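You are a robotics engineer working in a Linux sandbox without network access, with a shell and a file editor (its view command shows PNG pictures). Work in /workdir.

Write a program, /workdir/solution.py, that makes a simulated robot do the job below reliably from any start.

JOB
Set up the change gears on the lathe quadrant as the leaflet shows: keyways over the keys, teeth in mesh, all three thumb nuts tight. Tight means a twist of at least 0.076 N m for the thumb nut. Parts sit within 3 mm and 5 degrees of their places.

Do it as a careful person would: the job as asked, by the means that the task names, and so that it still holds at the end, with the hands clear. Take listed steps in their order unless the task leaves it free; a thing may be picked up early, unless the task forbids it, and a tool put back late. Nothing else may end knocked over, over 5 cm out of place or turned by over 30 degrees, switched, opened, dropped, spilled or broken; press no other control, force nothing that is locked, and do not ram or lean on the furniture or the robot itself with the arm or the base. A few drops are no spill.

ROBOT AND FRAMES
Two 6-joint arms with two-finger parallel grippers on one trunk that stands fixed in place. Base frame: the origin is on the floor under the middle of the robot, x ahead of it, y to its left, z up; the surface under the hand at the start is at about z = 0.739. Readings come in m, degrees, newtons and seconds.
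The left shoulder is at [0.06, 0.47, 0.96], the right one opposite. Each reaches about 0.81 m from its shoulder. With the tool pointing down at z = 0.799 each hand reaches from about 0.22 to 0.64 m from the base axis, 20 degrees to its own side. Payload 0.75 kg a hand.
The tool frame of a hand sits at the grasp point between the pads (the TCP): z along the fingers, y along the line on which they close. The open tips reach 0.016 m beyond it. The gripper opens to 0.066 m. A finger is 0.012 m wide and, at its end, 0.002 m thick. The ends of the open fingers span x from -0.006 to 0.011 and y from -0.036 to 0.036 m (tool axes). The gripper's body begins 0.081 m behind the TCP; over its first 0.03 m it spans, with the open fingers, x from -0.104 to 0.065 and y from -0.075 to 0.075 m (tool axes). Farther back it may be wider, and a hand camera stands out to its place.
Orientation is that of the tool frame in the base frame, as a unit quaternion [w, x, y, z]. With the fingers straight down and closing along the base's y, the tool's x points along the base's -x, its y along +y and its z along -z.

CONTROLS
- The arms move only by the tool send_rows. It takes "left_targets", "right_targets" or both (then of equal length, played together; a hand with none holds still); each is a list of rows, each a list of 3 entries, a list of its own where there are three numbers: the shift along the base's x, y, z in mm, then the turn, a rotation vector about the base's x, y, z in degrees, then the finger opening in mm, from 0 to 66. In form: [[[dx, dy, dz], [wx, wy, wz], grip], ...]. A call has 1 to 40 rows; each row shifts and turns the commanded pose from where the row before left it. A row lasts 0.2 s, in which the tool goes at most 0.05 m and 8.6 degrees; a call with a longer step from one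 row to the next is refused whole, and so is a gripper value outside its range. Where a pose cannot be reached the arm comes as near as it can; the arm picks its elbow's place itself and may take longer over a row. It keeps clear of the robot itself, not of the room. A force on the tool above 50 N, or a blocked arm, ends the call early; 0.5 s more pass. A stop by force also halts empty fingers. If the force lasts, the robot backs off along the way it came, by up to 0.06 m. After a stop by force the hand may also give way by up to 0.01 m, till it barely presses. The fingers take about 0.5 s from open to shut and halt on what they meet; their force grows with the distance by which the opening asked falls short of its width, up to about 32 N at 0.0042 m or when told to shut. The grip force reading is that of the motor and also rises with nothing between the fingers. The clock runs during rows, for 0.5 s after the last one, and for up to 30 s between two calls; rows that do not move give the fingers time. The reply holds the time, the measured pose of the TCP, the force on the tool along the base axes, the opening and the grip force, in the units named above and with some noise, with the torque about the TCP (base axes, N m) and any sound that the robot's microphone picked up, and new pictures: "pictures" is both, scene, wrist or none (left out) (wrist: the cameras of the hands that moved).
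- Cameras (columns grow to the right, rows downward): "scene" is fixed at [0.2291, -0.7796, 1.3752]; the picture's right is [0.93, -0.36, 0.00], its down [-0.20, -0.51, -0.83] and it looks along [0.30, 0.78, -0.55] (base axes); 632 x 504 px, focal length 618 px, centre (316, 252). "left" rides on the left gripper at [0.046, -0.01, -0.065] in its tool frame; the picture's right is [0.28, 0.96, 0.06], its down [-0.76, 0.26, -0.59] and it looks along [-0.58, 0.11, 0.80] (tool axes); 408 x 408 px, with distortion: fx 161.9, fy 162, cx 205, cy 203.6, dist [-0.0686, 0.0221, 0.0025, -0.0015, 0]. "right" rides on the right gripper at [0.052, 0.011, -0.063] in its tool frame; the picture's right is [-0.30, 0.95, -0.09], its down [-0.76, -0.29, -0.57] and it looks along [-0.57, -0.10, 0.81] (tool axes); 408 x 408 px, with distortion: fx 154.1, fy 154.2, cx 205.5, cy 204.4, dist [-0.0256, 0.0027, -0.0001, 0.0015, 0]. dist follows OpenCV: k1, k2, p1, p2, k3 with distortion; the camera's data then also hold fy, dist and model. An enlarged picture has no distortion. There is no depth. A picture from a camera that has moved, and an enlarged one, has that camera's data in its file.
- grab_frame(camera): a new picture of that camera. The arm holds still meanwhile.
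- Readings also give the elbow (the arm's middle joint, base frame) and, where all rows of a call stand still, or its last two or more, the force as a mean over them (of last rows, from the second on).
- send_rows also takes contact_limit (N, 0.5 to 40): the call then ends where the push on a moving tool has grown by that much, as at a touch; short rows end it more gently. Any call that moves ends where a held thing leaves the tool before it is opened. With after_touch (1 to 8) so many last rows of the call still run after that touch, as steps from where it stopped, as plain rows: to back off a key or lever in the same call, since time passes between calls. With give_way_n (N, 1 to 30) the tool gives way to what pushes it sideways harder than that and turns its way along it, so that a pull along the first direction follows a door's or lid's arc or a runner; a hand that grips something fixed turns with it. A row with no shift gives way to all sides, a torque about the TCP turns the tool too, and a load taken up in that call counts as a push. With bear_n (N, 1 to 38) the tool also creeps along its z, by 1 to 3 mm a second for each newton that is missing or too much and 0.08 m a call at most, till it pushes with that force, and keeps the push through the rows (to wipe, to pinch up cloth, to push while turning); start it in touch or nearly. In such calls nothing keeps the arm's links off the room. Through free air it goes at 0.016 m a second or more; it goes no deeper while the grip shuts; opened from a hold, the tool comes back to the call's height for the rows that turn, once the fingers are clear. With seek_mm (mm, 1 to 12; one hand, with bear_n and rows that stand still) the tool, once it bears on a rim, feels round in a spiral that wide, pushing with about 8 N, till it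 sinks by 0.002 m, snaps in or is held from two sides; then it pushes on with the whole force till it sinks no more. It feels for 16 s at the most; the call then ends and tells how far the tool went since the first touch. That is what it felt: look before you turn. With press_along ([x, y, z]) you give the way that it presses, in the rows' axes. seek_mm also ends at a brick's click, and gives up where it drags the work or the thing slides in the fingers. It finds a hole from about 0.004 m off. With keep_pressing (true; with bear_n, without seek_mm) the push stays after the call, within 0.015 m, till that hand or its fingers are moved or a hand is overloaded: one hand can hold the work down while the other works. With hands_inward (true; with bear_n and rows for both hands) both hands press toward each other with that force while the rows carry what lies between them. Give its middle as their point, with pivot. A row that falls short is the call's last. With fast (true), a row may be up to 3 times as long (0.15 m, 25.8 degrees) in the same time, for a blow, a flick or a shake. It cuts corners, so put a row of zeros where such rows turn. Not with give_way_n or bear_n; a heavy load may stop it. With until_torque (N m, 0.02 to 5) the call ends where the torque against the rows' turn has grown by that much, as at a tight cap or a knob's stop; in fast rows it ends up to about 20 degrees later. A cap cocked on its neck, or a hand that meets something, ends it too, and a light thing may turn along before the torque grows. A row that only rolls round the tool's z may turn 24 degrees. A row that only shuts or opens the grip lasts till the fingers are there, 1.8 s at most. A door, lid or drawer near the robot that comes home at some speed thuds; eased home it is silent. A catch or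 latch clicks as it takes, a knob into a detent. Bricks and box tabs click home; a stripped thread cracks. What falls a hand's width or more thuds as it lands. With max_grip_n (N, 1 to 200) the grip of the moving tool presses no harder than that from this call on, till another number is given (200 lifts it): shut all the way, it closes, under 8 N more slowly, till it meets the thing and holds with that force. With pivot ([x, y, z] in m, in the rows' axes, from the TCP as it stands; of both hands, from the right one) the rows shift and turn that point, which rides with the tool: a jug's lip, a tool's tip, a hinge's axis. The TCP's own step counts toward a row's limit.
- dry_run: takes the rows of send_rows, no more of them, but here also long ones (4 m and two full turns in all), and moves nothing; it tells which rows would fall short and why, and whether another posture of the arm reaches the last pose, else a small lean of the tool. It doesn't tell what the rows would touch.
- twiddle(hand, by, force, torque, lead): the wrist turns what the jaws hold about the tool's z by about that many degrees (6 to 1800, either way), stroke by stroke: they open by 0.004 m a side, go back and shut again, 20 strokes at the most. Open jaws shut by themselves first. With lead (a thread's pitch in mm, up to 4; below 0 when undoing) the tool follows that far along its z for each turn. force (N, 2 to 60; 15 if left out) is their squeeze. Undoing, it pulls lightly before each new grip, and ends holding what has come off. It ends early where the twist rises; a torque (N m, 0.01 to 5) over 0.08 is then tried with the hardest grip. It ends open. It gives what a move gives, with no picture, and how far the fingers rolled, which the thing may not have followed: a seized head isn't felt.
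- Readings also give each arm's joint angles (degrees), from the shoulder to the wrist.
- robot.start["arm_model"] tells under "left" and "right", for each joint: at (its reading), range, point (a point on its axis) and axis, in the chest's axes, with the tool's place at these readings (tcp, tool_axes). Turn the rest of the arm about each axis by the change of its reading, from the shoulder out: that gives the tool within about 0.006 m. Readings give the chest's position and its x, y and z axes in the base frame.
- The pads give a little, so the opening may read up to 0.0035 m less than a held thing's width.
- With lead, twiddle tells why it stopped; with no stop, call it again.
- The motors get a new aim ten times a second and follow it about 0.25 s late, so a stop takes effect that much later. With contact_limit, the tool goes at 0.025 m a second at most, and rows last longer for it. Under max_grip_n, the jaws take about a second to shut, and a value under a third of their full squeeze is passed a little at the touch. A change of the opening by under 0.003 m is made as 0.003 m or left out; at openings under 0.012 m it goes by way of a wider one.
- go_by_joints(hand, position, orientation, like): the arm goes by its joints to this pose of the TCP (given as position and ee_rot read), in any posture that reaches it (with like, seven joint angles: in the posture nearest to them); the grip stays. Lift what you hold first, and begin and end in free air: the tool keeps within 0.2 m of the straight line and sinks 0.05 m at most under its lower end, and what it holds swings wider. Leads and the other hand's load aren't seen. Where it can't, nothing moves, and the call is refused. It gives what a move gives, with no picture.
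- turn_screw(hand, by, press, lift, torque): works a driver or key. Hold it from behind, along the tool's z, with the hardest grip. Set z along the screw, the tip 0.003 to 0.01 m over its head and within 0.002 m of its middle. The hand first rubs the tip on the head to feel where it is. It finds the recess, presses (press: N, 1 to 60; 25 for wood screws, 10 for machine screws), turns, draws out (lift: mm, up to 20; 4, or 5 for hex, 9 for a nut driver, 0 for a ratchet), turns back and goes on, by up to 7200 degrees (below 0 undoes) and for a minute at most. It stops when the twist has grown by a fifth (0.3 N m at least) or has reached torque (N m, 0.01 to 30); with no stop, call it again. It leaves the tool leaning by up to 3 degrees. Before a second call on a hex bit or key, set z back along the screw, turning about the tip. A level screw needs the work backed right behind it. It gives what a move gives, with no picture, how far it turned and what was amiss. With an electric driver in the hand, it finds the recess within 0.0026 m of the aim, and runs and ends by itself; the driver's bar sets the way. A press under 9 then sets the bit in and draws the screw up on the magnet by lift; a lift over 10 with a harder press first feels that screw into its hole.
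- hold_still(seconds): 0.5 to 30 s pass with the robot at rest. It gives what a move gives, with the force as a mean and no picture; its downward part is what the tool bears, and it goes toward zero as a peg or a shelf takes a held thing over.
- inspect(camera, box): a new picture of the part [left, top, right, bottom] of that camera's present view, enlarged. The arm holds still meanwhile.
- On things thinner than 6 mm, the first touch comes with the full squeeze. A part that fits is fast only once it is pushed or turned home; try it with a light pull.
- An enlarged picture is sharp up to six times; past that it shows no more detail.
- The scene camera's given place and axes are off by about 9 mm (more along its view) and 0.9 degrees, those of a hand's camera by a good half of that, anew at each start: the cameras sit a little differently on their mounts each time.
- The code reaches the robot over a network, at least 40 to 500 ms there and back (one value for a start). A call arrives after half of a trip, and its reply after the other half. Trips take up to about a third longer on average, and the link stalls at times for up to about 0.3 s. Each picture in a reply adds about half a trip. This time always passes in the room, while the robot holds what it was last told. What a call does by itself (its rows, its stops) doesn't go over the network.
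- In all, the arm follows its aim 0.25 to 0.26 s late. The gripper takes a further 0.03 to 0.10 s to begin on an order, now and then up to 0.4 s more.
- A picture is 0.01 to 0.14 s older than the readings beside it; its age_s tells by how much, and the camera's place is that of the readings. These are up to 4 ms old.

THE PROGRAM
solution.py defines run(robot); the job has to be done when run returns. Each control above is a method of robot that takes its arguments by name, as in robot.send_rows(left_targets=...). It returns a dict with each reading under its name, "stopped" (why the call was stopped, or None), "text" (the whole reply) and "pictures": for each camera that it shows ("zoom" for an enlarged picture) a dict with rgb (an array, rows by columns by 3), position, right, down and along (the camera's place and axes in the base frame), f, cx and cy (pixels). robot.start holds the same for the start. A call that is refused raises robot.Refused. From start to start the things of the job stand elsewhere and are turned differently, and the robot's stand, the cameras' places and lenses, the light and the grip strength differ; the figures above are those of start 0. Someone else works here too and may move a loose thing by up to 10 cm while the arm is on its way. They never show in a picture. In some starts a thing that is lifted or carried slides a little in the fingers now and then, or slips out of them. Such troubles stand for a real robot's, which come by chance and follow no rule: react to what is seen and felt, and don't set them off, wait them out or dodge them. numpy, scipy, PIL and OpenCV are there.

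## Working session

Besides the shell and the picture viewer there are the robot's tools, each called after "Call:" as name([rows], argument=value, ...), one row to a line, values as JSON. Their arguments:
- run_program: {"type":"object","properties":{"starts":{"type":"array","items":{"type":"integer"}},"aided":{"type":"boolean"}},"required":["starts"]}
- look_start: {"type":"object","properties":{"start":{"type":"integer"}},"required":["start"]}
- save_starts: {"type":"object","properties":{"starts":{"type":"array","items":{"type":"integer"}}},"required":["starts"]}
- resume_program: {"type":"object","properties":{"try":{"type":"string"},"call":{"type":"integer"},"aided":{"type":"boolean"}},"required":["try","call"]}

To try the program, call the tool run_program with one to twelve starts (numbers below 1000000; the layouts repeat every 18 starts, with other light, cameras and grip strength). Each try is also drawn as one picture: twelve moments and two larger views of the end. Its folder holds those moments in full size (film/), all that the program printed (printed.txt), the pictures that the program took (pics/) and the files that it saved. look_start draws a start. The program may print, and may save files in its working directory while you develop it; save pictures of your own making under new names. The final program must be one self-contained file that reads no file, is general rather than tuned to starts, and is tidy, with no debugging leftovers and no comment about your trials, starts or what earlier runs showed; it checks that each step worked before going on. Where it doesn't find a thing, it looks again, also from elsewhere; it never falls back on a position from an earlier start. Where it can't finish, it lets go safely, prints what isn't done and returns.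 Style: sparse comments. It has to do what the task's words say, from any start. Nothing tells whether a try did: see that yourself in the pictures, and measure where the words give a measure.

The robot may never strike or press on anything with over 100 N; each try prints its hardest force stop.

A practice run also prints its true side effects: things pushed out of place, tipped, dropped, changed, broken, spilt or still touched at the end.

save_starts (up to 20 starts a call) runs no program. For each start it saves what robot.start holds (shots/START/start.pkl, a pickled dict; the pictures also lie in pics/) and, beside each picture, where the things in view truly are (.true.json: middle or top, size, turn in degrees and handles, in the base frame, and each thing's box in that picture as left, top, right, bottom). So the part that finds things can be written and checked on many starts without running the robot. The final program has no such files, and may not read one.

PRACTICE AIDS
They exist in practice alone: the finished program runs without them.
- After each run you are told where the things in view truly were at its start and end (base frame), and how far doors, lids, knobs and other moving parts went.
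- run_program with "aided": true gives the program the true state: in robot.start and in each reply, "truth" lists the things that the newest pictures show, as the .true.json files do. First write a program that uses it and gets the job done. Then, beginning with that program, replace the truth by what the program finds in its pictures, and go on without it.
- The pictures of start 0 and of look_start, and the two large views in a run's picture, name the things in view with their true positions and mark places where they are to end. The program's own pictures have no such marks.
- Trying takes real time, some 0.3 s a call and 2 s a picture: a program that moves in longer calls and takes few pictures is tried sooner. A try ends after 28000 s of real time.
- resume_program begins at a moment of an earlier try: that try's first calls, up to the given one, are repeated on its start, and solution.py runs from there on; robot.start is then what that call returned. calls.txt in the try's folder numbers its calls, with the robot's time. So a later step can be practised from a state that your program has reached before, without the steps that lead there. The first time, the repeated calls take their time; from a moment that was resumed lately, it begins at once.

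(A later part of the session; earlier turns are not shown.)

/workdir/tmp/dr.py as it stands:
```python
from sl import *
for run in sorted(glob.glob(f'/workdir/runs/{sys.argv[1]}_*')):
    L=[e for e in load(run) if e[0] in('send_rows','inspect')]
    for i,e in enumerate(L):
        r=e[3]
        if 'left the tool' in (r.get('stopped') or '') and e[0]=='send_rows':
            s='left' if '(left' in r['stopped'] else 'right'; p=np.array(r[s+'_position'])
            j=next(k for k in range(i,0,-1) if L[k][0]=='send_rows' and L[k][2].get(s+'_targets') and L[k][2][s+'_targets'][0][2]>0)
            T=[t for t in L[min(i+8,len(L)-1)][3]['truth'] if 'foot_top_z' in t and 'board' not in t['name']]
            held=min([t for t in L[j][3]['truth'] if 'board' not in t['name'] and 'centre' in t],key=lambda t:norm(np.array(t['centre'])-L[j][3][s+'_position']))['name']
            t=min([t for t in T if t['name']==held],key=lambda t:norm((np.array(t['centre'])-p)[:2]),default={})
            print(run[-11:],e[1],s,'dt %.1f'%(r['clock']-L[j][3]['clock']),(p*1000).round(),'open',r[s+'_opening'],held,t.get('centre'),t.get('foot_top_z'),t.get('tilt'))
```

```bash
cd /workdir && cat src/e_arm.py
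```

```text
from d_belief import *
#---


# ---------------------------------------------------------------- the arms

JOINTS = [0, 1, 3, 4, 5, 6]
FRICTION = np.array([0.3, 0.73, 0.46, 0.12, 0.12, 0.3])  # how far each joint trails its command
SAG = np.array([0, 4.6, 1.5, 6.7, 3.6, 0])  # degrees for each metre of the hand's lever
STIFFNESS = np.array([0.75, 4.6, 4.0, 0.17, 0.65, 0.18])  # N m a degree
FOLDED = 147  # the elbow's angle at which the arm nears itself
DOWN = np.diag([-1.0, 1.0, -1.0])


class Chain:
    """Kinematics of one arm."""

    def __init__(self, start, side):
        model = start["arm_model"][side]
        chest = pose(np.array(start["chest position"]) * 1000, np.array(start["chest axes"]).T)
        self.zero, self.range = np.array(model["at"])[JOINTS], np.array(model["range"])[JOINTS]
        self.range[2, 1] = min(self.range[2, 1], FOLDED)
        self.points = apply(chest, np.array(model["point"])[JOINTS] * 1000)
        self.axes = unit(np.array(model["axis"])[JOINTS] @ chest[:3, :3].T)
        axes = Rotation.from_matrix(chest[:3, :3] @ np.array(model["tool_axes"]).T).as_matrix()
        self.tool = pose(apply(chest, np.array(model["tcp"]) * 1000), axes)
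        self.shoulder, elbow, wrist = self.points[[1, 2, 4]]
        self.wrist, self.links = apply(inv(self.tool), wrist), norm([elbow - self.shoulder, wrist - elbow], axis=1)

    def forward(self, q):
        """The tool's pose and its derivative by the joint angles."""
        T, axes, points = np.eye(4), [], []
        for a, p, R in zip(self.axes, self.points, rot(self.axes * (q - self.zero)[:, None])):
            axes.append(T[:3, :3] @ a)
            points.append(apply(T, p))
            T = T @ pose(p - R @ p, R)
        T = T @ self.tool
        return T, np.hstack([np.radians(np.cross(axes, T[:3, 3] - points)), axes]).T

    def sag(self, q):
        T, J = self.forward(q)
        levers = np.degrees((lever(T[:3, :3] @ [-30, 0, -100]) @ J)[2]) / 1000
        levers[1] -= 0.88 * levers[2]
        return SAG * levers

    def stretch(self, T):
        return norm(apply(T, self.wrist) - self.shoulder) / self.links.sum()

    def bend(self, T):
        """The angle between forearm and tool. A nearly straight wrist steers badly."""
        out, (upper, fore) = apply(T, self.wrist) - self.shoulder, self.links
        dip = np.degrees(np.arccos((out @ out + fore ** 2 - upper ** 2) / (2 * fore * norm(out))))
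        return angle(rot(dip * unit(np.cross(Z, out))) @ out, T[:3, 2])

    def inverse(self, T, q=None):
        out = apply(T, self.wrist) - self.shoulder
        T = pose(T[:3, 3] - out * max(1 - 0.99 / self.stretch(T), 0), T)
        if q is None:
            q = self.zero.copy()
            q[0] += wrap(heading(out) - heading(self.points[4] - self.shoulder)) * self.axes[0, 2]
            F, J = self.forward(q)
            q[5] = wrap(q[5] + (heading(T[:3, 1]) - heading(F[:3, 1])) * np.sign(J[5, 5]))
        for _ in range(25):
            F, J = self.forward(q)
            error = offset(T, F)
            step = np.linalg.solve(J.T @ J + 1e-4 * np.eye(6), J.T @ error)
            q = q + step * min(1, 25 / (abs(step).max() + 1e-9))
            if abs(step).max() < 0.05:
                break
        return q


def send(moves, **options):
    """Plays rows for one arm, or for both at once."""
    arms, n = list(moves), max(map(len, moves.values()))
    for rows in moves.values():
        rows += [[[0, 0, 0], [0, 0, 0], rows[-1][2]]] * (n - len(rows))
    for i in range(0, n, 40):
        reply = arms[0].robot.send_rows(**{f"{arm.side}_targets": moves[arm][i:i + 40] for arm in arms}, **options)
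        for arm in arms:
            arm.note(reply)
        if any(arm.stopped or arm.short for arm in arms):
            break


def follow(paths, learn=0.25):
    """Leads the arms through these joint angles and learns how far they sag."""
    send({arm: arm.rows(arm.commands(path)) for arm, path in paths.items()})
    for arm, path in paths.items():
        if arm.stopped:
            raise Setback(arm.stopped)
        if not arm.short:
            arm.bias = np.clip(arm.bias + learn * np.clip(path[-1] - arm.q, -1.5, 1.5), -5, 5)


class Arm:
    """Moves the tool to true poses. `hold` is the pose of the held `part` in the tool's frame."""
    scaled, blur = False, 0.002

    def __init__(self, robot, side, belief):
        self.robot, self.side, self.belief = robot, side, belief
        self.chain, self.block = Chain(robot.start, side), belief.reserve([1.5, 1.5, 1.5, 3, 3, 3])
        self.sign = np.sign(self.chain.shoulder[1])
        self.bias, self.part, self.hold = np.zeros(6), None, None
        self.note(robot.start)
        self.command, self.adrift, self.gap = self.order(self.q), True, min(self.opening, 66)
        self.camera = Camera(robot, side, belief, self)

    def note(self, reply):
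        get = lambda name: np.array(reply[f"{self.side}_{name}"])
        self.read = pose(get("position") * 1000, Rotation.from_quat(np.roll(get("ee_rot"), -1)).as_matrix())
        self.angles, self.twist = get("joint angles"), -get("moment") @ self.read[:3, 2]
        self.q = self.chain.inverse(self.read, self.angles[JOINTS])
        self.opening, self.stopped = get("opening") * 1000, reply.get("stopped")
        self.short = any(key.startswith(f"{self.side} hand out of reach") for key in reply)
        if self.stopped or self.short:
            self.command, self.adrift = self.read if self.stopped else self.order(self.q), True

    def renew_command(self):
        """After a stop the commanded pose is only roughly known. This sets it anew, in free air."""
        if self.adrift:
            T = self.chain.forward(self.q + self.chain.sag(self.q))[0]
            with contextlib.suppress(self.robot.Refused):
                reply = self.robot.go_by_joints(
                    hand=self.side, position=(T[:3, 3] / 1000).tolist(), like=self.angles.tolist(),
                    orientation=np.roll(Rotation.from_matrix(T[:3, :3]).as_quat(), 1).tolist())
                self.command, self.adrift, self.bias = T, False, np.zeros(6)
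                self.note(reply)

    def order(self, q):
        """The pose to command so that the soft joints come to these angles."""
        return self.chain.forward(q + self.chain.sag(q) + self.bias)[0]

    @property
    def offsets(self):
        return self.belief.x[self.block]

    def state(self, q=None):
        T, J = self.chain.forward((self.q if q is None else q) + self.offsets)
        return T, J @ np.eye(Belief.SIZE)[self.block]

    @property
    def pose(self):
        return self.state()[0]

    def aim(self, p, lean=0.0, roll=0.0, sway=0.0):
        """The tool at `p`, pointing down but for a lean away from the shoulder and a sway across."""
        return pose(p, rot(heading(p - self.chain.shoulder) * Z) @ rot([sway, -lean, 0]) @ rot(roll * Z) @ DOWN)

    def joints_for(self, T):
        q = self.chain.inverse(T) - self.offsets
        return np.r_[q[:5], wrap(q[5])]

    def reaches(self, T, caution=1.0):
        if self.chain.stretch(T) > 0.98 - 0.02 * caution:
            return False
        q, spare = self.joints_for(T), caution * np.array([5, 3, 5, 5, 5, 20])
        return bool(np.all((q > self.chain.range[:, 0] + spare) & (q < self.chain.range[:, 1] - spare)))

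    def facing(self, p, distance, lean=0, roll=0, sway=0):
        """A pose within reach in which the fingers point at `p` from that distance."""
        poses = [self.aim(p, a, roll, sway) @ pose(-distance * Z) for a in (*range(lean, 56, 5), -15, -30, 55)]
        return next((T for T in poses if self.reaches(T)), poses[-1])

    def rows(self, poses, gaps=None, turn=8.2):
        rows = []
        for i, T in enumerate(poses):
            d, self.command = offset(T, self.command), T
            n = int(max(norm(d[:3]) / 45, norm(d[3:]) / turn)) + 1
            rows += [[(d[:3] / n).tolist(), (d[3:] / n).tolist(), float(gaps[i] if gaps else self.gap)]] * n
        return rows

    def commands(self, path):
        """Poses that lead the joints by as much as friction holds them back."""
        last, poses = self.q, []
        for q in path:
            lead = FRICTION * np.clip((q - last) * len(path) / 0.15, -1, 1)
            if not poses and len(path) > 1:
                poses.append(self.order(last + lead))
            poses.append(self.order(q + lead))
            last = q
        return poses

    def path(self, T, n):
        start, q, path = self.pose, self.q + self.offsets, []
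        for i in range(n):
            q = self.chain.inverse(nudge(start, offset(T, start) * (i + 1) / n), q)
            path.append(q - self.offsets)
        return path

    def line(self, T, step=6.0, learn=0.25):
        d = offset(T, self.pose)
        follow({self: self.path(T, int(max(norm(d[:3]) / step, norm(d[3:]) / 6)) + 1)}, learn)

    def swing(self, T):
        """Goes by the joints, but without sagging on the way."""
        change, start, path = self.joints_for(T) - self.q, self.pose[2, 3], []
        n = int(abs(change / [3, 3, 4, 5, 5, 7]).max()) + 3
        speed = np.minimum(np.minimum(np.arange(1, n + 1), np.arange(n, 0, -1)), 3)
        for k in np.cumsum(speed) / speed.sum():
            q = self.q + self.offsets + change * k
            F = self.chain.forward(q)[0]
            path.append(self.chain.inverse(raised(F, start + k * (T[2, 3] - start) - F[2, 3]), q) - self.offsets)
        follow({self: path})

    def settle(self, T, tolerance, tries=8):
        """The joints stick and slip, so aim again until the tool has come to rest close enough. Gives the miss."""
        for i in range(tries):
            self.line(T)
            error = offset(T, self.pose) / [1, 1, 2, 2, 2, 2]
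            if max(norm(error[:2]), abs(error[2:]).max()) < tolerance * (1 + i / tries):
                break
        return norm(error[:3])

    def bear(self, T, force, stir=0.0, twist=0.0):
        """Presses down at `T` with about that force while the wrist circles the fingertips."""
        q = self.chain.inverse(T, self.q + self.offsets)
        torques = -force * np.degrees(self.chain.forward(q)[1][2]) / 1000
        q = q - self.offsets + torques / STIFFNESS + FRICTION * np.clip(torques / 2, -1, 1) ** 3
        k = np.linspace(0, 1, 24 if stir or twist else 4)
        sway = np.c_[1.3 * stir * np.cos(25 * k), 0.8 * stir * np.sin(25 * k), twist * np.sin(4 * np.pi * k)]
        sway *= np.sin(np.pi * k)[:, None]
        send({self: self.rows([self.order(q + np.r_[0, 0, 0, d]) for d in sway])})

    def grip(self, *gaps):
        gaps = np.clip(gaps, 0, 66).tolist()
        self.gap = gaps[-1]
        send({self: self.rows([self.command] * len(gaps), gaps)})

    def roll(self, by, lead=0.0, step=7.5, **options):
        turns = np.linspace(0, by, int(np.ceil(abs(by) / step)) + 1)[1:]
        poses = [self.command @ pose(lead * a / 360 * Z) @ spin(a) for a in turns]
        send({self: self.rows(poses, turn=step + 0.5)}, **options)

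    def clasp(self, width):
        """Shuts the fingers gently and tells whether they hold something that wide."""
        self.grip(*np.arange(min(self.gap, width + 7), width - 7, -3.2), 0)
        return abs(self.opening + 1 - width) < 2.5

    def release(self):
        self.line(self.pose, learn=0)
        self.grip(*self.opening + np.array([-1, 3, 7, 7]))
```

```bash
cd /workdir && cat src/c_shapes.py; cat b.sh f.sh r.sh tmp/fn.sh tmp/s tmp/o
```

```text
from b_vision import *
#---


# ---------------------------------------------------------------- shapes of the kit, at nominal size
# An outline is an array of edge points with their tangents. A solid is a ring:
# (x, y, inner radius, outer radius, bottom, top).

def circle(r, z, centre=(0, 0), n=None):
    n = n or int(np.clip(4 * r, 16, 72))
    a = (np.arange(n) + 0.5) * 2 * np.pi / n
    s, c = np.sin(a), np.cos(a)
    return np.stack([centre[0] + r * c, centre[1] + r * s, z + 0 * a, -s, c, 0 * a], 1)


def line(a, b, n):
    a, b = np.array(a, float), np.array(b, float)
    return np.hstack([a + (np.arange(n)[:, None] + 0.5) / n * (b - a), np.tile(unit(b - a), (n, 1))])


def polyline(points, counts):
    return np.vstack([line(a, b, n) for a, b, n in zip(points, points[1:], counts)])


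def flanks(eye, r, bottom, top, centre=(0, 0)):
    d = eye[:2] - centre
    a, b = np.arctan2(d[1], d[0]), np.arccos(r / max(norm(d), r))
    feet = [centre + r * np.array([np.cos(t), np.sin(t)]) for t in (a - b, a + b)]
    return np.vstack([line([*p, bottom], [*p, top], int(top - bottom)) for p in feet])


def moved(T, edges):
    return np.hstack([apply(T, edges[:, :3]), edges[:, 3:] @ T[:3, :3].T])


def unhidden(edges, eye, solids):
    P = edges[:, :3]
    ray, clear = eye - P + 1e-6, np.ones(len(P), bool)
    for x, y, inner, outer, bottom, top in solids:
        ends = np.sort([(bottom + 0.2 - P[:, 2]) / ray[:, 2], (top - 0.2 - P[:, 2]) / ray[:, 2]], 0).clip(0, 1)
        p, d = P[:, :2] - [x, y], ray[:, :2]
        nearest = np.clip(-(p * d).sum(1) / (d * d).sum(1), *ends)
        a, b, least = (np.hypot(*(p + d * t[:, None]).T) for t in (*ends, nearest))
        clear &= (ends[1] <= ends[0]) | (least > outer - 0.15) | (np.maximum(a, b) < inner + 0.1)
    return edges[clear]


class Kind:
    """A turned part, standing on its origin with its key or keyway along x."""

    def __init__(self, name, solids, rings, width, grip_z, key=np.zeros((0, 6)), teeth=0):
        self.name, self.width, self.grip_z, self.key, self.teeth = name, width, grip_z, key, teeth
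        self.solids = np.c_[np.zeros((len(solids), 2)), solids]
        self.rings = np.vstack([circle(r, z) for r, z in rings])
        self.radius, self.height = max(width / 2, *self.solids[:, 3]), self.rings[:, 2].max()
        self.points = np.vstack([circle(self.radius, z, n=16)[:, :3] for z in (0, self.height)])
        tooth = np.vstack([line([width / 2 - 3.45, 0.7 * s, 9.63], [width / 2, 0.29 * s, 9.63], 2) for s in (-1, 1)])
        self.marks = np.vstack([key] + [moved(spin(360 * k / teeth), tooth) for k in range(teeth)])

    def body(self, eye):
        """The edges that look the same however the part is turned about its axis."""
        sides = [] if self.teeth else [flanks(eye, *solid[3:]) for solid in self.solids]
        return unhidden(np.vstack([self.rings] + sides), eye, self.solids)

    def outline(self, eye):
        return np.vstack([self.body(eye), unhidden(self.marks, eye, self.solids)])

    def sketch(self, eye):
        """The part as it looks from afar, where teeth blur into a disc."""
        if not self.teeth:
            return self.body(eye)
        r = self.radius - 1
        edges = [circle(r, 0.5), circle(r, 9.5), circle(8.1, 9.5), flanks(eye, r, 0.5, 9.5)]
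        return unhidden(np.vstack(edges), eye, self.solids)

    def on_stud(self, z):
        """The part as it looks at that height on its stud, which fills the bore."""
        kind, core = copy.copy(self), [(self.solids[0, 2] - 0.1, SHOULDER), (3.9, TIP - 1.3)]
        kind.solids = np.vstack([self.solids] + [(0, 0, -1, r, 0, max(top - z, 1)) for r, top in core])
        return kind

    def stances(self, tilt):
        """The part resting with this tilt, facing every way."""
        c, s = abs(np.cos(np.radians(tilt))), np.sin(np.radians(tilt))
        T = pose((self.radius * s + self.height / 2 * c) * Z, rot(tilt * Y)) @ pose(-self.height / 2 * Z)
        return [spin(a) @ T for a in range(0, 360, 30 if s > 0.1 else 360)]


KEY = np.vstack([polyline([[9.6, 1.96, 3], [9.6, 1.96, 20.7], [9.6, 1.02, 22.56], [9.6, 0, 22.56]], [8, 4, 3]),
                 line([8, 1.02, 22.56], [9.6, 1.02, 22.56], 3), line([8, 1.96, 20.7], [9.6, 1.96, 20.7], 3),
                 polyline([[8, 1.96, 3], [9.6, 1.96, 3], [9.6, 0, 3]], [2, 3])])
KEY = np.vstack([KEY, KEY * [1, -1, 1, 1, -1, 1]])
KEYWAY = polyline([[8.6, 2.24, 10], [9.94, 2.24, 10], [9.94, -2.24, 10], [8.6, -2.24, 10]], [4, 10, 4])
BORE = [(8.81, 10), (8.08, 9.28), (8.08, 0.72)]


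def gear(name, teeth):
    radius = 0.75 * (teeth + 2)
    return Kind(name, [(8.08, radius - 1, 0.5, 9.3)], BORE + [(12.8, 10)], 2 * radius, 2, KEYWAY, teeth)


IRON, STEEL = gear("iron gear", 36), gear("steel gear", 26)
BRASS, FIBRE = gear("brass gear", 28), gear("fibre gear", 34)
SPACER = Kind("spacer", [(8.08, 13, 0.6, 9.3)], BORE + [(12.51, 10), (13, 9.44), (13, 0.4)], 26, 2, KEYWAY)
BUSH = Kind("bush", [(5.08, 8, 3, 22.8), (5.08, 11, 0.5, 2.3)],
            [(7.49, 23.5), (8, 22.87), (5.59, 23.5), (5.08, 22.9), (11, 0.34), (11, 2.28), (10.6, 3), (5.59, 0)],
            16, 8, KEY)
BUSH_TOP = Kind("bush", [(5.08, 8, 13, 22.8)], [(7.49, 23.5), (8, 22.87), (5.59, 23.5)], 16, 8, KEY[KEY[:, 2] > 13])
NUT = Kind("thumb nut", [(4.33, 11.8, 3.5, 13.4), (4.33, 10, 0.55, 3.5)],
           [(11.52, 14), (12, 13.43), (4.84, 14), (4.33, 13.45), (12, 3.5), (10, 3), (10, 0.55), (9.5, 0), (4.84, 0),
            (4.33, 0.55)], 24, 5.5)
BOSS = Kind("boss", [(15.9, 29.1, 0, 21.2)], [(29.1, 21.85), (15.9, 21.25)], 58.2, 0)
WALL = Kind("wall of the boss", [(-1, 6.6, 0, 21.2)], [(6.6, 21.2)], 15.3, 13)
STUD = Kind("stud", [(-1, 5, 0, 23.5)], [(5, 23.5)], 10, 9)
GEARS = [IRON, STEEL, BRASS, FIBRE]

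STUDS = {"A": (-76.46, -1.91), "B": (-32.57, 14.08), "C": (8.66, -7.83)}
FOOT, PLATE, LOWER, UPPER, SHOULDER, TIP = -1.5, 16.4, 19.4, 29.4, 39.9, 47.6
BOSS_AT = 82 * X
STUD_SOLIDS = np.array([(*c, -1, r, PLATE, top) for c in STUDS.values() for r, top in ((4.9, SHOULDER), (3.9, 46.3))])
STUD_RINGS = np.vstack([circle(r, z, c) for c in STUDS.values() for r, z in ((5, PLATE), (4.9, SHOULDER), (2.93, TIP))])


def plate_rim():
    corners = np.array([[66.44, 26.78], [1.5, 58.2], [-111, 44.09], [-111, -44.09], [1.5, -58.2], [66.44, -26.78]])
    edges, last = [], corners[0]
    for i, r in enumerate((41.9, 18.6, 18.6, 41.9), 1):
        a, b = unit(corners[i] - corners[i - 1]), unit(corners[i + 1] - corners[i])
        bend = np.arccos(a @ b)
        begin = corners[i] - a * r * np.tan(bend / 2)
        centre, t = begin + r * np.array([-a[1], a[0]]), np.arctan2(a[1], a[0]) + bend * np.arange(0.05, 1, 0.1)
        edges += [line([*last, 0], [*begin, 0], int(norm(begin - last) / 2.5)),
                  np.c_[centre[0] + r * np.sin(t), centre[1] - r * np.cos(t), 0 * t, np.cos(t), np.sin(t), 0 * t]]
        last = corners[i] + b * r * np.tan(bend / 2)
    return np.vstack(edges + [line([*last, 0], [*corners[5], 0], 24)])


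RIM = plate_rim()
FOOTPRINT = np.vstack([RIM[::4, :3], circle(BOSS.radius, 0, BOSS_AT, 16)[:, :3]])


def plate_outline(eye):
    out = np.c_[RIM[:, 4], -RIM[:, 3], RIM[:, 5]]
    facing, fillet = ((eye - RIM[:, :3]) * out).sum(1), 2.1
    near, sight = facing > 0, unit(np.c_[facing + fillet, eye[2] - PLATE + fillet + 0 * facing])
    top = RIM.copy()
    top[:, :3] += out * np.where(near, -0.29, fillet * (sight[:, 1] - 1))[:, None]
    top[:, 2] = np.where(near, 14.7, PLATE - fillet * (1 + sight[:, 0]))
    sides = [flanks(eye, *side, c) for c in STUDS.values() for side in ((5, 18, 38), (4, 42.5, 46))]
    return np.vstack([RIM[near], top, STUD_RINGS] + sides)


# Corners of a finger in the tool's frame, counted from its inner face: at the tip and farther back.
FINGER_TIP = np.array([[8.4, 0, 16.3], [-1.5, 0, 16], [8.35, 1.76, 16.3], [-1.5, 1.76, 16]])
FINGER_BACK = np.array([[19.4, 5.64, -40], [-21.6, 5.64, -40], [19.5, 26.6, -40], [-21.6, 26.6, -40]])


def finger(opening, side, back):
    return (FINGER_TIP + back * (FINGER_BACK - FINGER_TIP) + (opening / 2 - 0.09) * Y) * [1, side, 1]


def finger_outline(opening):
    edges = []
    for side in (-1, 1):
        tip, back = finger(opening, side, 0), finger(opening, side, 0.45)
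        edges += [line(tip[0], tip[1], 14), line(tip[0], tip[2], 3), line(tip[1], back[1], 24),
                  line(tip[2], back[2], 24)]
    return np.vstack(edges)


def hand_points(opening):
    fingers = np.vstack([finger(opening, side, back) for side in (-1, 1) for back in (0, .07, .15, .25, .4, .6, .8, 1)])
    body = list(itertools.product(np.linspace(-104, 65, 9), np.linspace(-75, 75, 8), [-81]))
    camera = list(itertools.product((35, 55, 72), (-35, -12, 12, 35), [-62]))
    return np.vstack([fingers, (fingers[::2] + fingers[1::2]) / 2, body, camera])
cd /workdir; python3 dev/mk.py src/[a-h]_*.py dev/rec.py $1 && python3 -m py_compile solution.py
cd /workdir; python3 dev/mk.py src/[a-i]_*.py && sed -i '/^ *trace(/d' solution.py && python3 -m py_compile solution.py && grep -c . solution.py && ! grep -n 'trace\|tshow\|RB\b' solution.py
# r.sh RUN CALL [script] : build a solution that resumes from a checkpoint
cd /workdir; sh b.sh $3; echo "RESUME=('$1',$2)" >> solution.py; [ -n "$4" ] && echo "$4" >> solution.py; true
r () 
{ 
    awk -v a=$2 -v b=$3 '$1>=a&&$1<=b' runs/$1/out.txt | grep -Ev "${4:-XXX}" | sed 's/  */ /g; s/\[ /[/g; s/array//g' | cut -c1-${5:-140}
}
#!/bin/bash
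# s RUN : setbacks and end of each start
for d in /workdir/runs/$1_*; do echo "== $(basename $d)"; awk '/ CK [0-9]/{s=$3" "$4" "$5" "$6" "$7} / SETBACK /&&!/trace/{print $1" ["s"]",substr($0,index($0,"SETBACK")+8,80)} /DONE| time |Error|Failure/{print substr($0,1,120)}' $d/out.txt; done
#!/bin/bash
# o run [grep -E pattern] [tail n]
grep -E "${2:-.}" /workdir/runs/$1/out.txt | sed 's/  */ /g; s/\[ /[/g' | tail -${3:-1000}
```

```bash
cd /workdir && . tmp/fn.sh; r 043_start19 1050 1310 'look|lower|close_in' 170 | head -90
```

```text
1050 measure right spacer 0.74 seen 0.81 inn [0.4 -0.4 0.3 0. -0.3 -0.3] err [1.4 3.6 -1.3 0.5]
1050 hold [-0.6 -0.1 -0.2 0. -0.4 0.3]
1055 INJECT [-4. -2. 12.]
1055 CK dropped
1055 SETBACK injected drop
1065 id left [252. -6. 743.] 0.75 spacer 0 [-2.3 2.5 -1.5 -122. ]
1068 measure left bush 0.80 seen 1.00 inn [-0.3 0.6 0.9 0.5 0.2 0.6] err [-3.5 1.9 -1.8 0.4]
1068 EXAMINE bush A [-0.6 -0.2 17.3 -0. 0.5 4.3] F0 q-76 bus 278,43 752 y4 t0|ste 277,43 755 y3 t0
1072 keyed spacer 124.50 8.95 -1.63
1072 plan spacer right 3.20 [(0, 0.83, 79), (0, 0.92, -88)]
1087 clasp 24.90 26.23
1090 measure right spacer 0.68 seen 0.82 inn [0.5 -1.1 -0.3 0. -0.2 -0.2] err [-2.8 1.4 -2. -0. ]
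1090 hold [-0.8 -1. 0.3 -0. -0.2 0.2]
1093 measure right spacer 0.78 seen 0.82 inn [0. 0. -0.8 0.2 0.2 0.3] err [-3.3 1.6 -2.4 0.8]
1093 hold [-0. -0. 0. 0.2 -0.2 -0.3]
1107 thread spacer A 0 29.17 29.40 F4 q-76 bus 278,43 752 y4 t0|spa 278,43 765 y4 t180
1114 measure right spacer 0.78 seen 1.00 inn [0.1 0.2 0.4 0. -0.1 0.3] err [-3.4 1.1 -2.3 0.8]
1114 EXAMINE spacer A [-0.2 0.1 29.8 0.1 -0. 4.7] F0 q-76 bus 278,43 752 y4 t0|spa 278,43 765 y4 t180
1114 CK 12 mount thumb nut A 39.9
1117 flip 0.51 0.15
1117 plan thumb nut right 0.63 [(0, 0.62, 6), (0, 0.92, -28)]
1129 clasp 22.70 24.22
1132 measure right thumb nut 0.79 seen 0.74 inn [0.4 -1.1 -0.4 -0.4 0.1 -0. ] err [1.4 2.5 -0.8 90.5]
1132 hold [-0.2 -0.6 0.4 0.2 0.2 0.1]
1136 TEXT ['heard: thud, thud']
1137 INJECT [-22. -7. 4.]
1137 CK dropped
1137 SETBACK injected drop
1164 id left [237. 31. 745.] 0.09 thumb nut 1.00 [-151.2 446. 2.8 -130.5]
1165 id left [251. 39. 745.] 0.20 thumb nut 1.00 [-138.4 455.5 -3. -130.6]
1166 id left [306. -87. 743.] 0.02 thumb nut 0.88 [-81.3 328.5 -3.2 -14.1]
1167 id left [299. -78. 760.] 0.03 thumb nut 0.92 [-88.5 336.3 11.8 -13.8]
1168 id left [307. 38. 761.] 0.18 thumb nut 1.00 [-84.1 452.4 12.2 -47.3]
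1169 id left [240. 26. 761.] 0.27 thumb nut 1.00 [-148.8 438.6 13.1 -130.5]
1170 id left [311. -104. 780.] 0.07 thumb nut 0.86 [-77.6 310.6 31.8 -44.1]
1171 id left [322. 32. 745.] 0.09 thumb nut 1.00 [-64.6 446.1 -3.3 -71.7]
1172 id left [323. -82. 750.] 0.06 thumb nut 0.88 [-65.5 331.4 6.5 -74.3]
1173 id left [238. 40. 761.] 0.21 thumb nut 1.00 [-150.6 453.5 13.6 -130.4]
1174 id left [312. -99. 739.] 0.09 thumb nut 0.96 [-77.2 317.5 -2.5 105.8]
1175 id left [252. 27. 745.] 0.08 thumb nut 1.00 [-136.6 442. 1.1 -130.5]
1183 id right [239. 23. 745.] 0.30 thumb nut 1.00 [-150.4 437.4 -1.3 -130.5]
1184 id right [236. 40. 745.] 0.22 thumb nut 1.00 [-152. 452.5 2.7 -130.4]
1185 id right [255. 35. 761.] 0.17 thumb nut 1.00 [-136.1 449.6 13.7 -130.4]
1186 id right [289. -39. 776.] 0.36 thumb nut 0.33 [-99.3 375.6 27. 45.8]
1187 id right [241. 29. 774.] 0.22 thumb nut 1.00 [-149.4 443.9 25.1 -130.4]
1188 id right [252. 23. 745.] 0.27 thumb nut 1.00 [-136.3 439. -1.6 -130.4]
1189 id right [239. 30. 761.] 0.16 thumb nut 1.00 [-149.6 443.7 13.1 -130.4]
1190 id right [240. 17. 761.] 0.25 thumb nut 1.00 [-148.5 434.8 13.3 -130.4]
1191 id right [242. 19. 774.] 0.24 thumb nut 1.00 [-147.7 431.9 28.3 -130.4]
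1192 id right [307. -89. 782.] 0.11 thumb nut 0.95 [-80. 325.9 34.1 166.1]
1193 id right [257. 30. 774.] 0.19 thumb nut 1.00 [-134.2 443.4 29.9 -130.4]
1194 id right [238. 43. 761.] 0.11 thumb nut 1.00 [-151.7 458.8 11.7 -131.6]
1218 id scene [575. -316. 743.] 0.47 thumb nut 0 [55.7 160.1 9.7 50. ]
1222 flip 0.21 0.14
1222 plan thumb nut right 0.82 [(0, 0.89, 8), (0, 0.92, -28)]
1234 clasp 24.10 24.22
1237 measure right thumb nut 0.27 seen 0.84 inn [2.1 0.1 -1.1 -0.3 -0.6 0. ] err [62.3 167.3 22.5 49.8]
1238 measure right thumb nut 0.24 seen 0.88 inn [2.4 0.1 -1.8 3.5 5.6 -0.3] err [62.4 167. 21.9 49.9]
1239 measure right thumb nut 0.32 seen 0.87 inn [3.3 -0.2 1.5 1.2 -3.6 -0.2] err [59.6 166.1 24.9 49.2]
1240 measure right thumb nut 0.46 seen 0.81 inn [0.8 0.2 -2.3 -0.9 1.2 0.5] err [63.9 167.7 23.2 50.3]
1240 hold [-4.1 0.1 0.4 0.6 -18.7 -0.5]
1242 TEXT ['stopped in row 16 (right hand): the held thing left the tool; the commanded pose is now the measured one']
1242 SETBACK stopped in row 16 (right hand): the held thing left the tool; the commanded pose is now the measured one
1256 id right [313. -236. 743.] 0.46 thumb nut 0 [122. 217.9 15.3 52. ]
1258 flip 0.24 0.15
1258 plan thumb nut right 0.84 [(0, 0.57, 14), (0, 0.92, -28)]
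1269 clasp 24.40 24.23
1272 measure right thumb nut 0.31 seen 0.82 inn [2.4 1.5 -2.5 -0.1 0.1 0. ] err [122. 217.4 78.2 52.1]
1273 measure right thumb nut 0.34 seen 0.86 inn [2.3 1.4 -2. 1.5 5.4 -0.1] err [121.9 216.9 78.4 52.3]
1273 hold [-2.8 0.1 2.2 -4. 3.8 0. ]
1274 TEXT ['stopped in row 17 (right hand): the held thing left the tool; the commanded pose is now the measured one']
1274 SETBACK stopped in row 17 (right hand): the held thing left the tool; the commanded pose is now the measured one
1300 SETBACK the quadrant is not where it was
```

```bash
cd /workdir && cat dev/rec.py; cat tmp/sf.py; cat tmp/sl.py
```

```text
#---


import pickle,time,os,traceback
cv2.setNumThreads(1)
np.set_printoptions(precision=2,suppress=True,linewidth=220,legacy='1.25')
_f=open('out.txt','w'); _log=open('log.pkl','wb'); RB=None
def say(*a): print(RB.n if RB else 0,*[f'{x:.2f}' if isinstance(x,(float,np.floating)) else x for x in a],file=_f,flush=True)
def _slim(r):
    r=dict(r); r.pop('text',None)
    if r.get('pictures'): r['pictures']={k:{**p,'rgb':cv2.imencode('.jpg',p['rgb'],[1,96,cv2.IMWRITE_JPEG_SAMPLING_FACTOR,cv2.IMWRITE_JPEG_SAMPLING_FACTOR_444])[1]} for k,p in r['pictures'].items()}
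    return r
def keep(*a): pickle.dump(a,_log); _log.flush()
class Rec:
    def __init__(s,robot):
        global RB; RB=s; s.r=robot; s.start=robot.start; s.Refused=robot.Refused; s.n=0; s.truth=robot.start.get('truth',[]); s.last=robot.start; keep('start',0,{},_slim(robot.start))
    def __getattr__(s,n):
        def f(**k):
            r=getattr(s.r,n)(**k); s.n+=1; keep(n,s.n,k,_slim(r)); s.last=r
            if r.get('pictures') and 'truth' in r: s.truth=r['truth']
            for p in (r.get('pictures') or {}).values(): p['n']=s.n
            odd=[l for l in r['text'].split('\n') if not l.startswith(('left_','right_','left joints','right joints','chest','clock','stops so far'))]
            if odd and n=='send_rows': say('TEXT',odd)
            return r
        return f
_vi=View.__init__
def _vinit(s,p): _vi(s,p); s.n=p.get('n',0)
View.__init__=_vinit
_fi=Fit.__init__
def _finit(s,views,edges,T,info): _fi(s,views,edges,T,info); s.edges=edges
Fit.__init__=_finit
def tpose(t): return pose([t['centre'][0]*1000,t['centre'][1]*1000,t['foot_top_z'][0]*1000],rot(t['yaw']*Z))
def nameof(t): return getattr(getattr(t,'kind',None),'name',None) or getattr(t,'name',None) or getattr(t,'side','quadrant')
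def terr(name,T):
    c=[t for t in RB.truth if name in t['name'] and 'foot_top_z' in t and name not in('left','right')]
    if not c: return ''
    t=min(c,key=lambda t:norm((tpose(t)-T)[:3,3])); return np.r_[(T-tpose(t))[:3,3],wrap(heading(T[:3,0])-t['yaw'])].round(1)
def tshow(arm):
    r=RB.last; s=arm.side; p=apply(arm.pose,16*Z)/1000
    T=[t for t in r.get('truth',[]) if 'foot_top_z' in t and 'quad' not in t['name'] and 'board' not in t['name'] and norm((np.array(t['centre'])-p)[:2])<.02]
    T=sorted(T,key=lambda t:t['foot_top_z'][0]); Q=[t for t in r.get('truth',[]) if 'quad' in t['name']]; q=Q[0]['yaw'] if Q else 0
    return f"F{r.get(s+'_force',[0,0,0])[2]:.0f} q{q:.0f} "+'|'.join(f"{t['name'].split()[1][:3]} {round(t['centre'][0]*1000)},{round(t['centre'][1]*1000)} {round(t['foot_top_z'][0]*1000)} y{wrap(t['yaw']-q):.0f} t{t.get('tilt')}" for t in (T[:1] if len(T)>1 and 'nut' not in T[-1]['name'] else [])+T[-1:])
def keepfit(name,fit,score): keep('fit',fit.views[0].n,{},dict(name=name,T=fit.T,edges=np.float32(fit.edges),score=score,info=fit.info,hidden=cv2.imencode('.png',fit.views[0].hidden)[1]))
def trace(what,*a):
    if what in('look','measure'):
        cam,thing,fit,score,guess=a; keepfit(nameof(thing),fit,score)
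        say(what,cam.name,nameof(thing),score,'seen',fit.seen,'inn',(both(cam.pose)@offset(fit.T,guess)).round(1),'err',terr(nameof(thing),cam.to_base(fit.T)))
    elif what=='keyed' and (a[0]=='thumb nut' or a[1]==0 and a[2]-a[3]>2.9): pass
    elif what=='identify':
        if len(a)>3:
            cam,spot,score,kind,tilt,fit=a; keepfit('id '+kind.name,fit,score); say('id',cam.name,spot.round(),score,kind.name,tilt,terr(kind.name,cam.to_base(fit.T)))
    else: say(what,*a)
    if what=='SETBACK':
        global NSET; NSET+=1
        if NSET>=MAXSET: raise Abort()
class _P(pickle.Pickler):
    def persistent_id(s,o):
        if isinstance(o,Rec): return 'RB'
        if o is RB.Refused: return 'RB.Refused'
        if isinstance(o,Kind) or (isinstance(o,type) and globals().get(o.__name__) is o): return next(k for k,v in globals().items() if v is o)
class _U(pickle.Unpickler):
    def persistent_load(s,k): return eval(k)
View.__getstate__=lambda s:{k:v for k,v in s.__dict__.items() if k in('q','T','f','c','size','n')}
class Abort(BaseException): pass
JOB=None; STEP=0; RESUME=None; MAXSET=10; NSET=0; LAST=99; SCRIPT=None
def checkpoint(tag):
    with open(f'ck{RB.n}.pkl','wb') as f: _P(f).dump((JOB,STEP))
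    say('CK',tag)
_thread=Job.thread
DROPS={}; DROPPED=set(); START=int(os.getcwd().split('start')[-1]) if 'start' in os.getcwd() else 0
def _th(s,arm,stud,bottom):
    if STEP>=DROPS.get(START,99) and STEP not in DROPPED:
        DROPPED.add(STEP); g=np.random.default_rng([START,STEP]); d=np.r_[g.normal(size=2)*g.choice([1.5,5,10]),g.uniform(0,25)]
        T=putting(arm,arm.part.kind,s.quadrant.seat(stud,TIP+8,s.keys[stud]),arm.hold)
        s.travel(arm,pose(d)@T); arm.grip(66,66); s.rise(arm); arm.grip(0,0); say('INJECT',d.round())
        checkpoint('dropped'); raise Setback('injected drop')
    return _thread(s,arm,stud,bottom)
Job.thread=_th
def run(robot):
    global JOB,STEP
    t0=time.time(); Rec(robot); first=0
    if RESUME: JOB,first=_U(open('/workdir/runs/%s/ck%d.pkl'%RESUME,'rb')).load(); RB.n=RESUME[1]; DROPPED.add(first); JOB.let_all_go()
    else: JOB=Job(RB)
    try:
        if SCRIPT: STEP=first; SCRIPT(JOB)
        else:
            for STEP,step in list(enumerate(JOB.steps()))[first:LAST+1]:
                checkpoint(f'{STEP} '+' '.join(getattr(x,'__name__',None) or getattr(x,'name',None) or str(x) for x in step)); JOB.persist(*step)
            JOB.stand_clear()
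        say('DONE')
    except (Exception,Abort): say('CRASH',traceback.format_exc()[-900:])
    say('time',time.time()-t0)
from sl import *; from mont import mont
def show(run,ns,size=400,cols=4,crop=1.5,out='/workdir/tmp/a.png'):
    P={};ims=[];F={}
    for e in load(run):
        if e[0]=='fit': F.setdefault(e[1],[]).append(e[3])
        elif isinstance(e[3],dict) and e[3].get('pictures') and e[1] in ns: P[e[1]]=e[3]
    for n in ns:
        if n not in P: continue
        v=View(pic(P[n]))
        if n not in F: im=cv2.resize(v.rgb[...,::-1],None,fx=size/v.size.max(),fy=size/v.size.max()); cv2.putText(im,str(n),(3,14),0,0.45,(0,255,255),1); ims.append(im)
        for f in F.get(n,[]):
            v.hidden=cv2.imdecode(f['hidden'],0); uv=v.uv(apply(f['T'],f['edges'][:,:3]))
            ims.append(drawfit(v,f['T'],f['edges'].astype(float),crop if crop and np.ptp(uv,axis=0).max()*crop<v.size.max() else None,size,f"{n} {f['name']} {f['score']:.2f}"))
    if out: mont(ims,min(cols,len(ims)),out)
    return ims
if __name__=='__main__':
    a=sys.argv[1:]; o={}; ims=[]; runs=[]
    for x in a:
        if '=' in x: k,v=x.split('='); o[k]=eval(v)
        elif 'start' in x: runs.append((x,[]))
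        elif '-' in x: p,q=x.split('-'); runs[-1][1].extend(range(int(p),int(q)+1))
        else: runs[-1][1].append(int(x))
    for r,ns in runs: ims+=show(r,ns,out=None,**o)
    mont(ims,min(o.get('cols',4),len(ims)),'/workdir/tmp/a.png')
import pickle,cv2,sys,glob,numpy as np
sys.path[:0]=['/workdir/src','/workdir/tmp']
np.set_printoptions(precision=2,suppress=True,linewidth=220)
def load(d,decode=False):
    if '/' not in d: d='/workdir/runs/'+d
    f=open(d+'/log.pkl','rb'); out=[]
    while True:
        try: out.append(pickle.load(f))
        except Exception: break
    return out
def pic(r,k=None):
    p=r['pictures']; p=p[k] if k else list(p.values())[0]
    return {**p,'rgb':cv2.imdecode(p['rgb'],1)}
def full(r):
    return {**r,'pictures':{k:pic(r,k) for k in r['pictures']}}
def save(n,rgb): cv2.imwrite(n,rgb[...,::-1])
from c_shapes import *
KINDS={'keyed bush':BUSH,'small steel gear':STEEL,'large iron gear':IRON,'small brass gear':BRASS,'large fibre gear':FIBRE,'gear spacer':SPACER,'thumb nut':NUT}
def tpose(t): return pose([t['centre'][0]*1000,t['centre'][1]*1000,t['foot_top_z'][0]*1000],rot(t['yaw']*Z))
def drawfit(view,T,edges,crop=None,size=300,txt='',col=None):
    im=view.rgb[...,::-1].copy(); h,sh=view.support(T,edges); uv=view.uv(apply(T,edges[:,:3]))
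    im[view.hidden>0]=(im[view.hidden>0]*0.6+np.array([60,0,0])).astype(np.uint8)
    if crop:
        c=(uv.min(0)+uv.max(0))/2; r=np.ptp(uv,axis=0).max()*0.5*crop
    else: c=view.size/2; r=view.size.max()/2
    k=size/(2*r); M=np.float32([[k,0,size/2-k*c[0]],[0,k,size/2-k*c[1]]]); im=cv2.warpAffine(im,M,(size,size),flags=cv2.INTER_CUBIC)
    im=cv2.convertScaleAbs((im/255.)**0.7*255)
    for p,w,s in zip((uv-c)*k+size/2,h,sh):
        if abs(p).max()<5000: cv2.circle(im,tuple(np.int32(p*8)),7,col or ((255,0,0) if not s else (0,255,0) if w>.4 else (0,0,255)),-1,cv2.LINE_AA,3)
    cv2.putText(im,txt,(3,14),0,0.45,(0,255,255),1)
    return im
```

```bash
cd /workdir && . tmp/fn.sh; r 043_start19 1137 1236 'lower|close_in|id (left|right) .* [01]\.[0-9][0-9] \[' 170 | head -40; cd tmp; python3 dr.py 043 | tail -40; python3 sf.py 043_start19 1117 1218 1222 1226 1232 1237 1240 1256 size=300 cols=4
```

```text
1137 INJECT [-22. -7. 4.]
1137 CK dropped
1137 SETBACK injected drop
1160 look left quadrant 0.60 seen 1.00 inn [0.1 0.8 0.2 -0.1 -0.2 -0. ] err [-2.6 2.2 -1.1 0.1]
1179 look right quadrant 0.63 seen 1.00 inn [0.1 -0.4 -0.1 -0.1 -0.1 0. ] err [-2.6 1.8 -1.4 0.2]
1218 id scene [575. -316. 743.] 0.47 thumb nut 0 [55.7 160.1 9.7 50. ]
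1222 look right thumb nut 0.47 seen 1.00 inn [0.3 0.9 1.9 0.3 -0.2 0. ] err [67. 166.4 -4.5 50. ]
1222 flip 0.21 0.14
1222 plan thumb nut right 0.82 [(0, 0.89, 8), (0, 0.92, -28)]
1226 look right thumb nut 0.44 seen 1.00 inn [-0.2 -0.3 -0.5 0.1 -0.1 -0.2] err [66.8 166. -5.2 49.8]
1230 look right thumb nut 0.48 seen 1.00 inn [0. -0.1 -0.7 -0.2 0.1 0.1] err [66.8 166. -5.7 50. ]
1234 clasp 24.10 24.22
043_start15 556 right dt 9.1 [ 391. -211.  841.] open 0.0 small steel gear [0.379, -0.233, 0.739] [0.734, 0.745] 0
043_start15 778 left dt 5.5 [682. 336. 828.] open 0.0 small brass gear [0.68, 0.335, 0.759] [0.741, 0.777] 22
043_start18 110 right dt 15.0 [ 444. -109.  784.] open 0.0 lathe quadrant [0.413, -0.002, 0.765] [0.739, 0.791] 0
043_start18 590 right dt 0.0 [ 230. -135.  762.] open 0.0144 keyed bush [0.157, -0.074, 0.751] [0.739, 0.763] 180
043_start19 1242 right dt 12.2 [ 281. -253.  841.] open 0.0 thumb nut [0.191, -0.455, 0.746] [0.729, 0.763] 90
043_start19 1274 right dt 10.0 [276.  36. 840.] open 0.0 gear spacer [0.277, 0.043, 0.77] [0.765, 0.775] 180
043_start20 101 right dt 9.4 [495. -77. 784.] open 0.0 small brass gear [0.624, -0.133, 0.762] [0.757, 0.768] 0
043_start21 103 right dt 8.9 [ 456. -126.  790.] open 0.0 lathe quadrant [0.443, -0.028, 0.774] [0.748, 0.799] 0
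043_start21 137 left dt 30.2 [285.  47. 803.] open 0.0 lathe quadrant [0.3, -0.036, 0.774] [0.748, 0.799] 0
043_start22 791 right dt 3.9 [299. -10. 822.] open 0.0 small brass gear [0.298, -0.001, 0.787] [0.773, 0.801] 22
043_start22 3225 left dt 5.7 [296. 266. 835.] open 0.0 thumb nut [0.17, 0.324, 0.759] [0.747, 0.77] 90Traceback (most recent call last):
  File "/workdir/tmp/dr.py", line 10, in <module>
    held=min([t for t in L[j][3]['truth'] if 'board' not in t['name'] and 'centre' in t],key=lambda t:norm(np.array(t['centre'])-L[j][3][s+'_position']))['name']
         ~~~^^^^^^^^^^^^^^^^^^^^^^^^^^^^^^^^^^^^^^^^^^^^^^^^^^^^^^^^^^^^^^^^^^^^^^^^^^^^^^^^^^^^^^^^^^^^^^^^^^^^^^^^^^^^^^^^^^^^^^^^^^^^^^^^^^^^^^^^^^^^^
ValueError: min() iterable argument is empty
```

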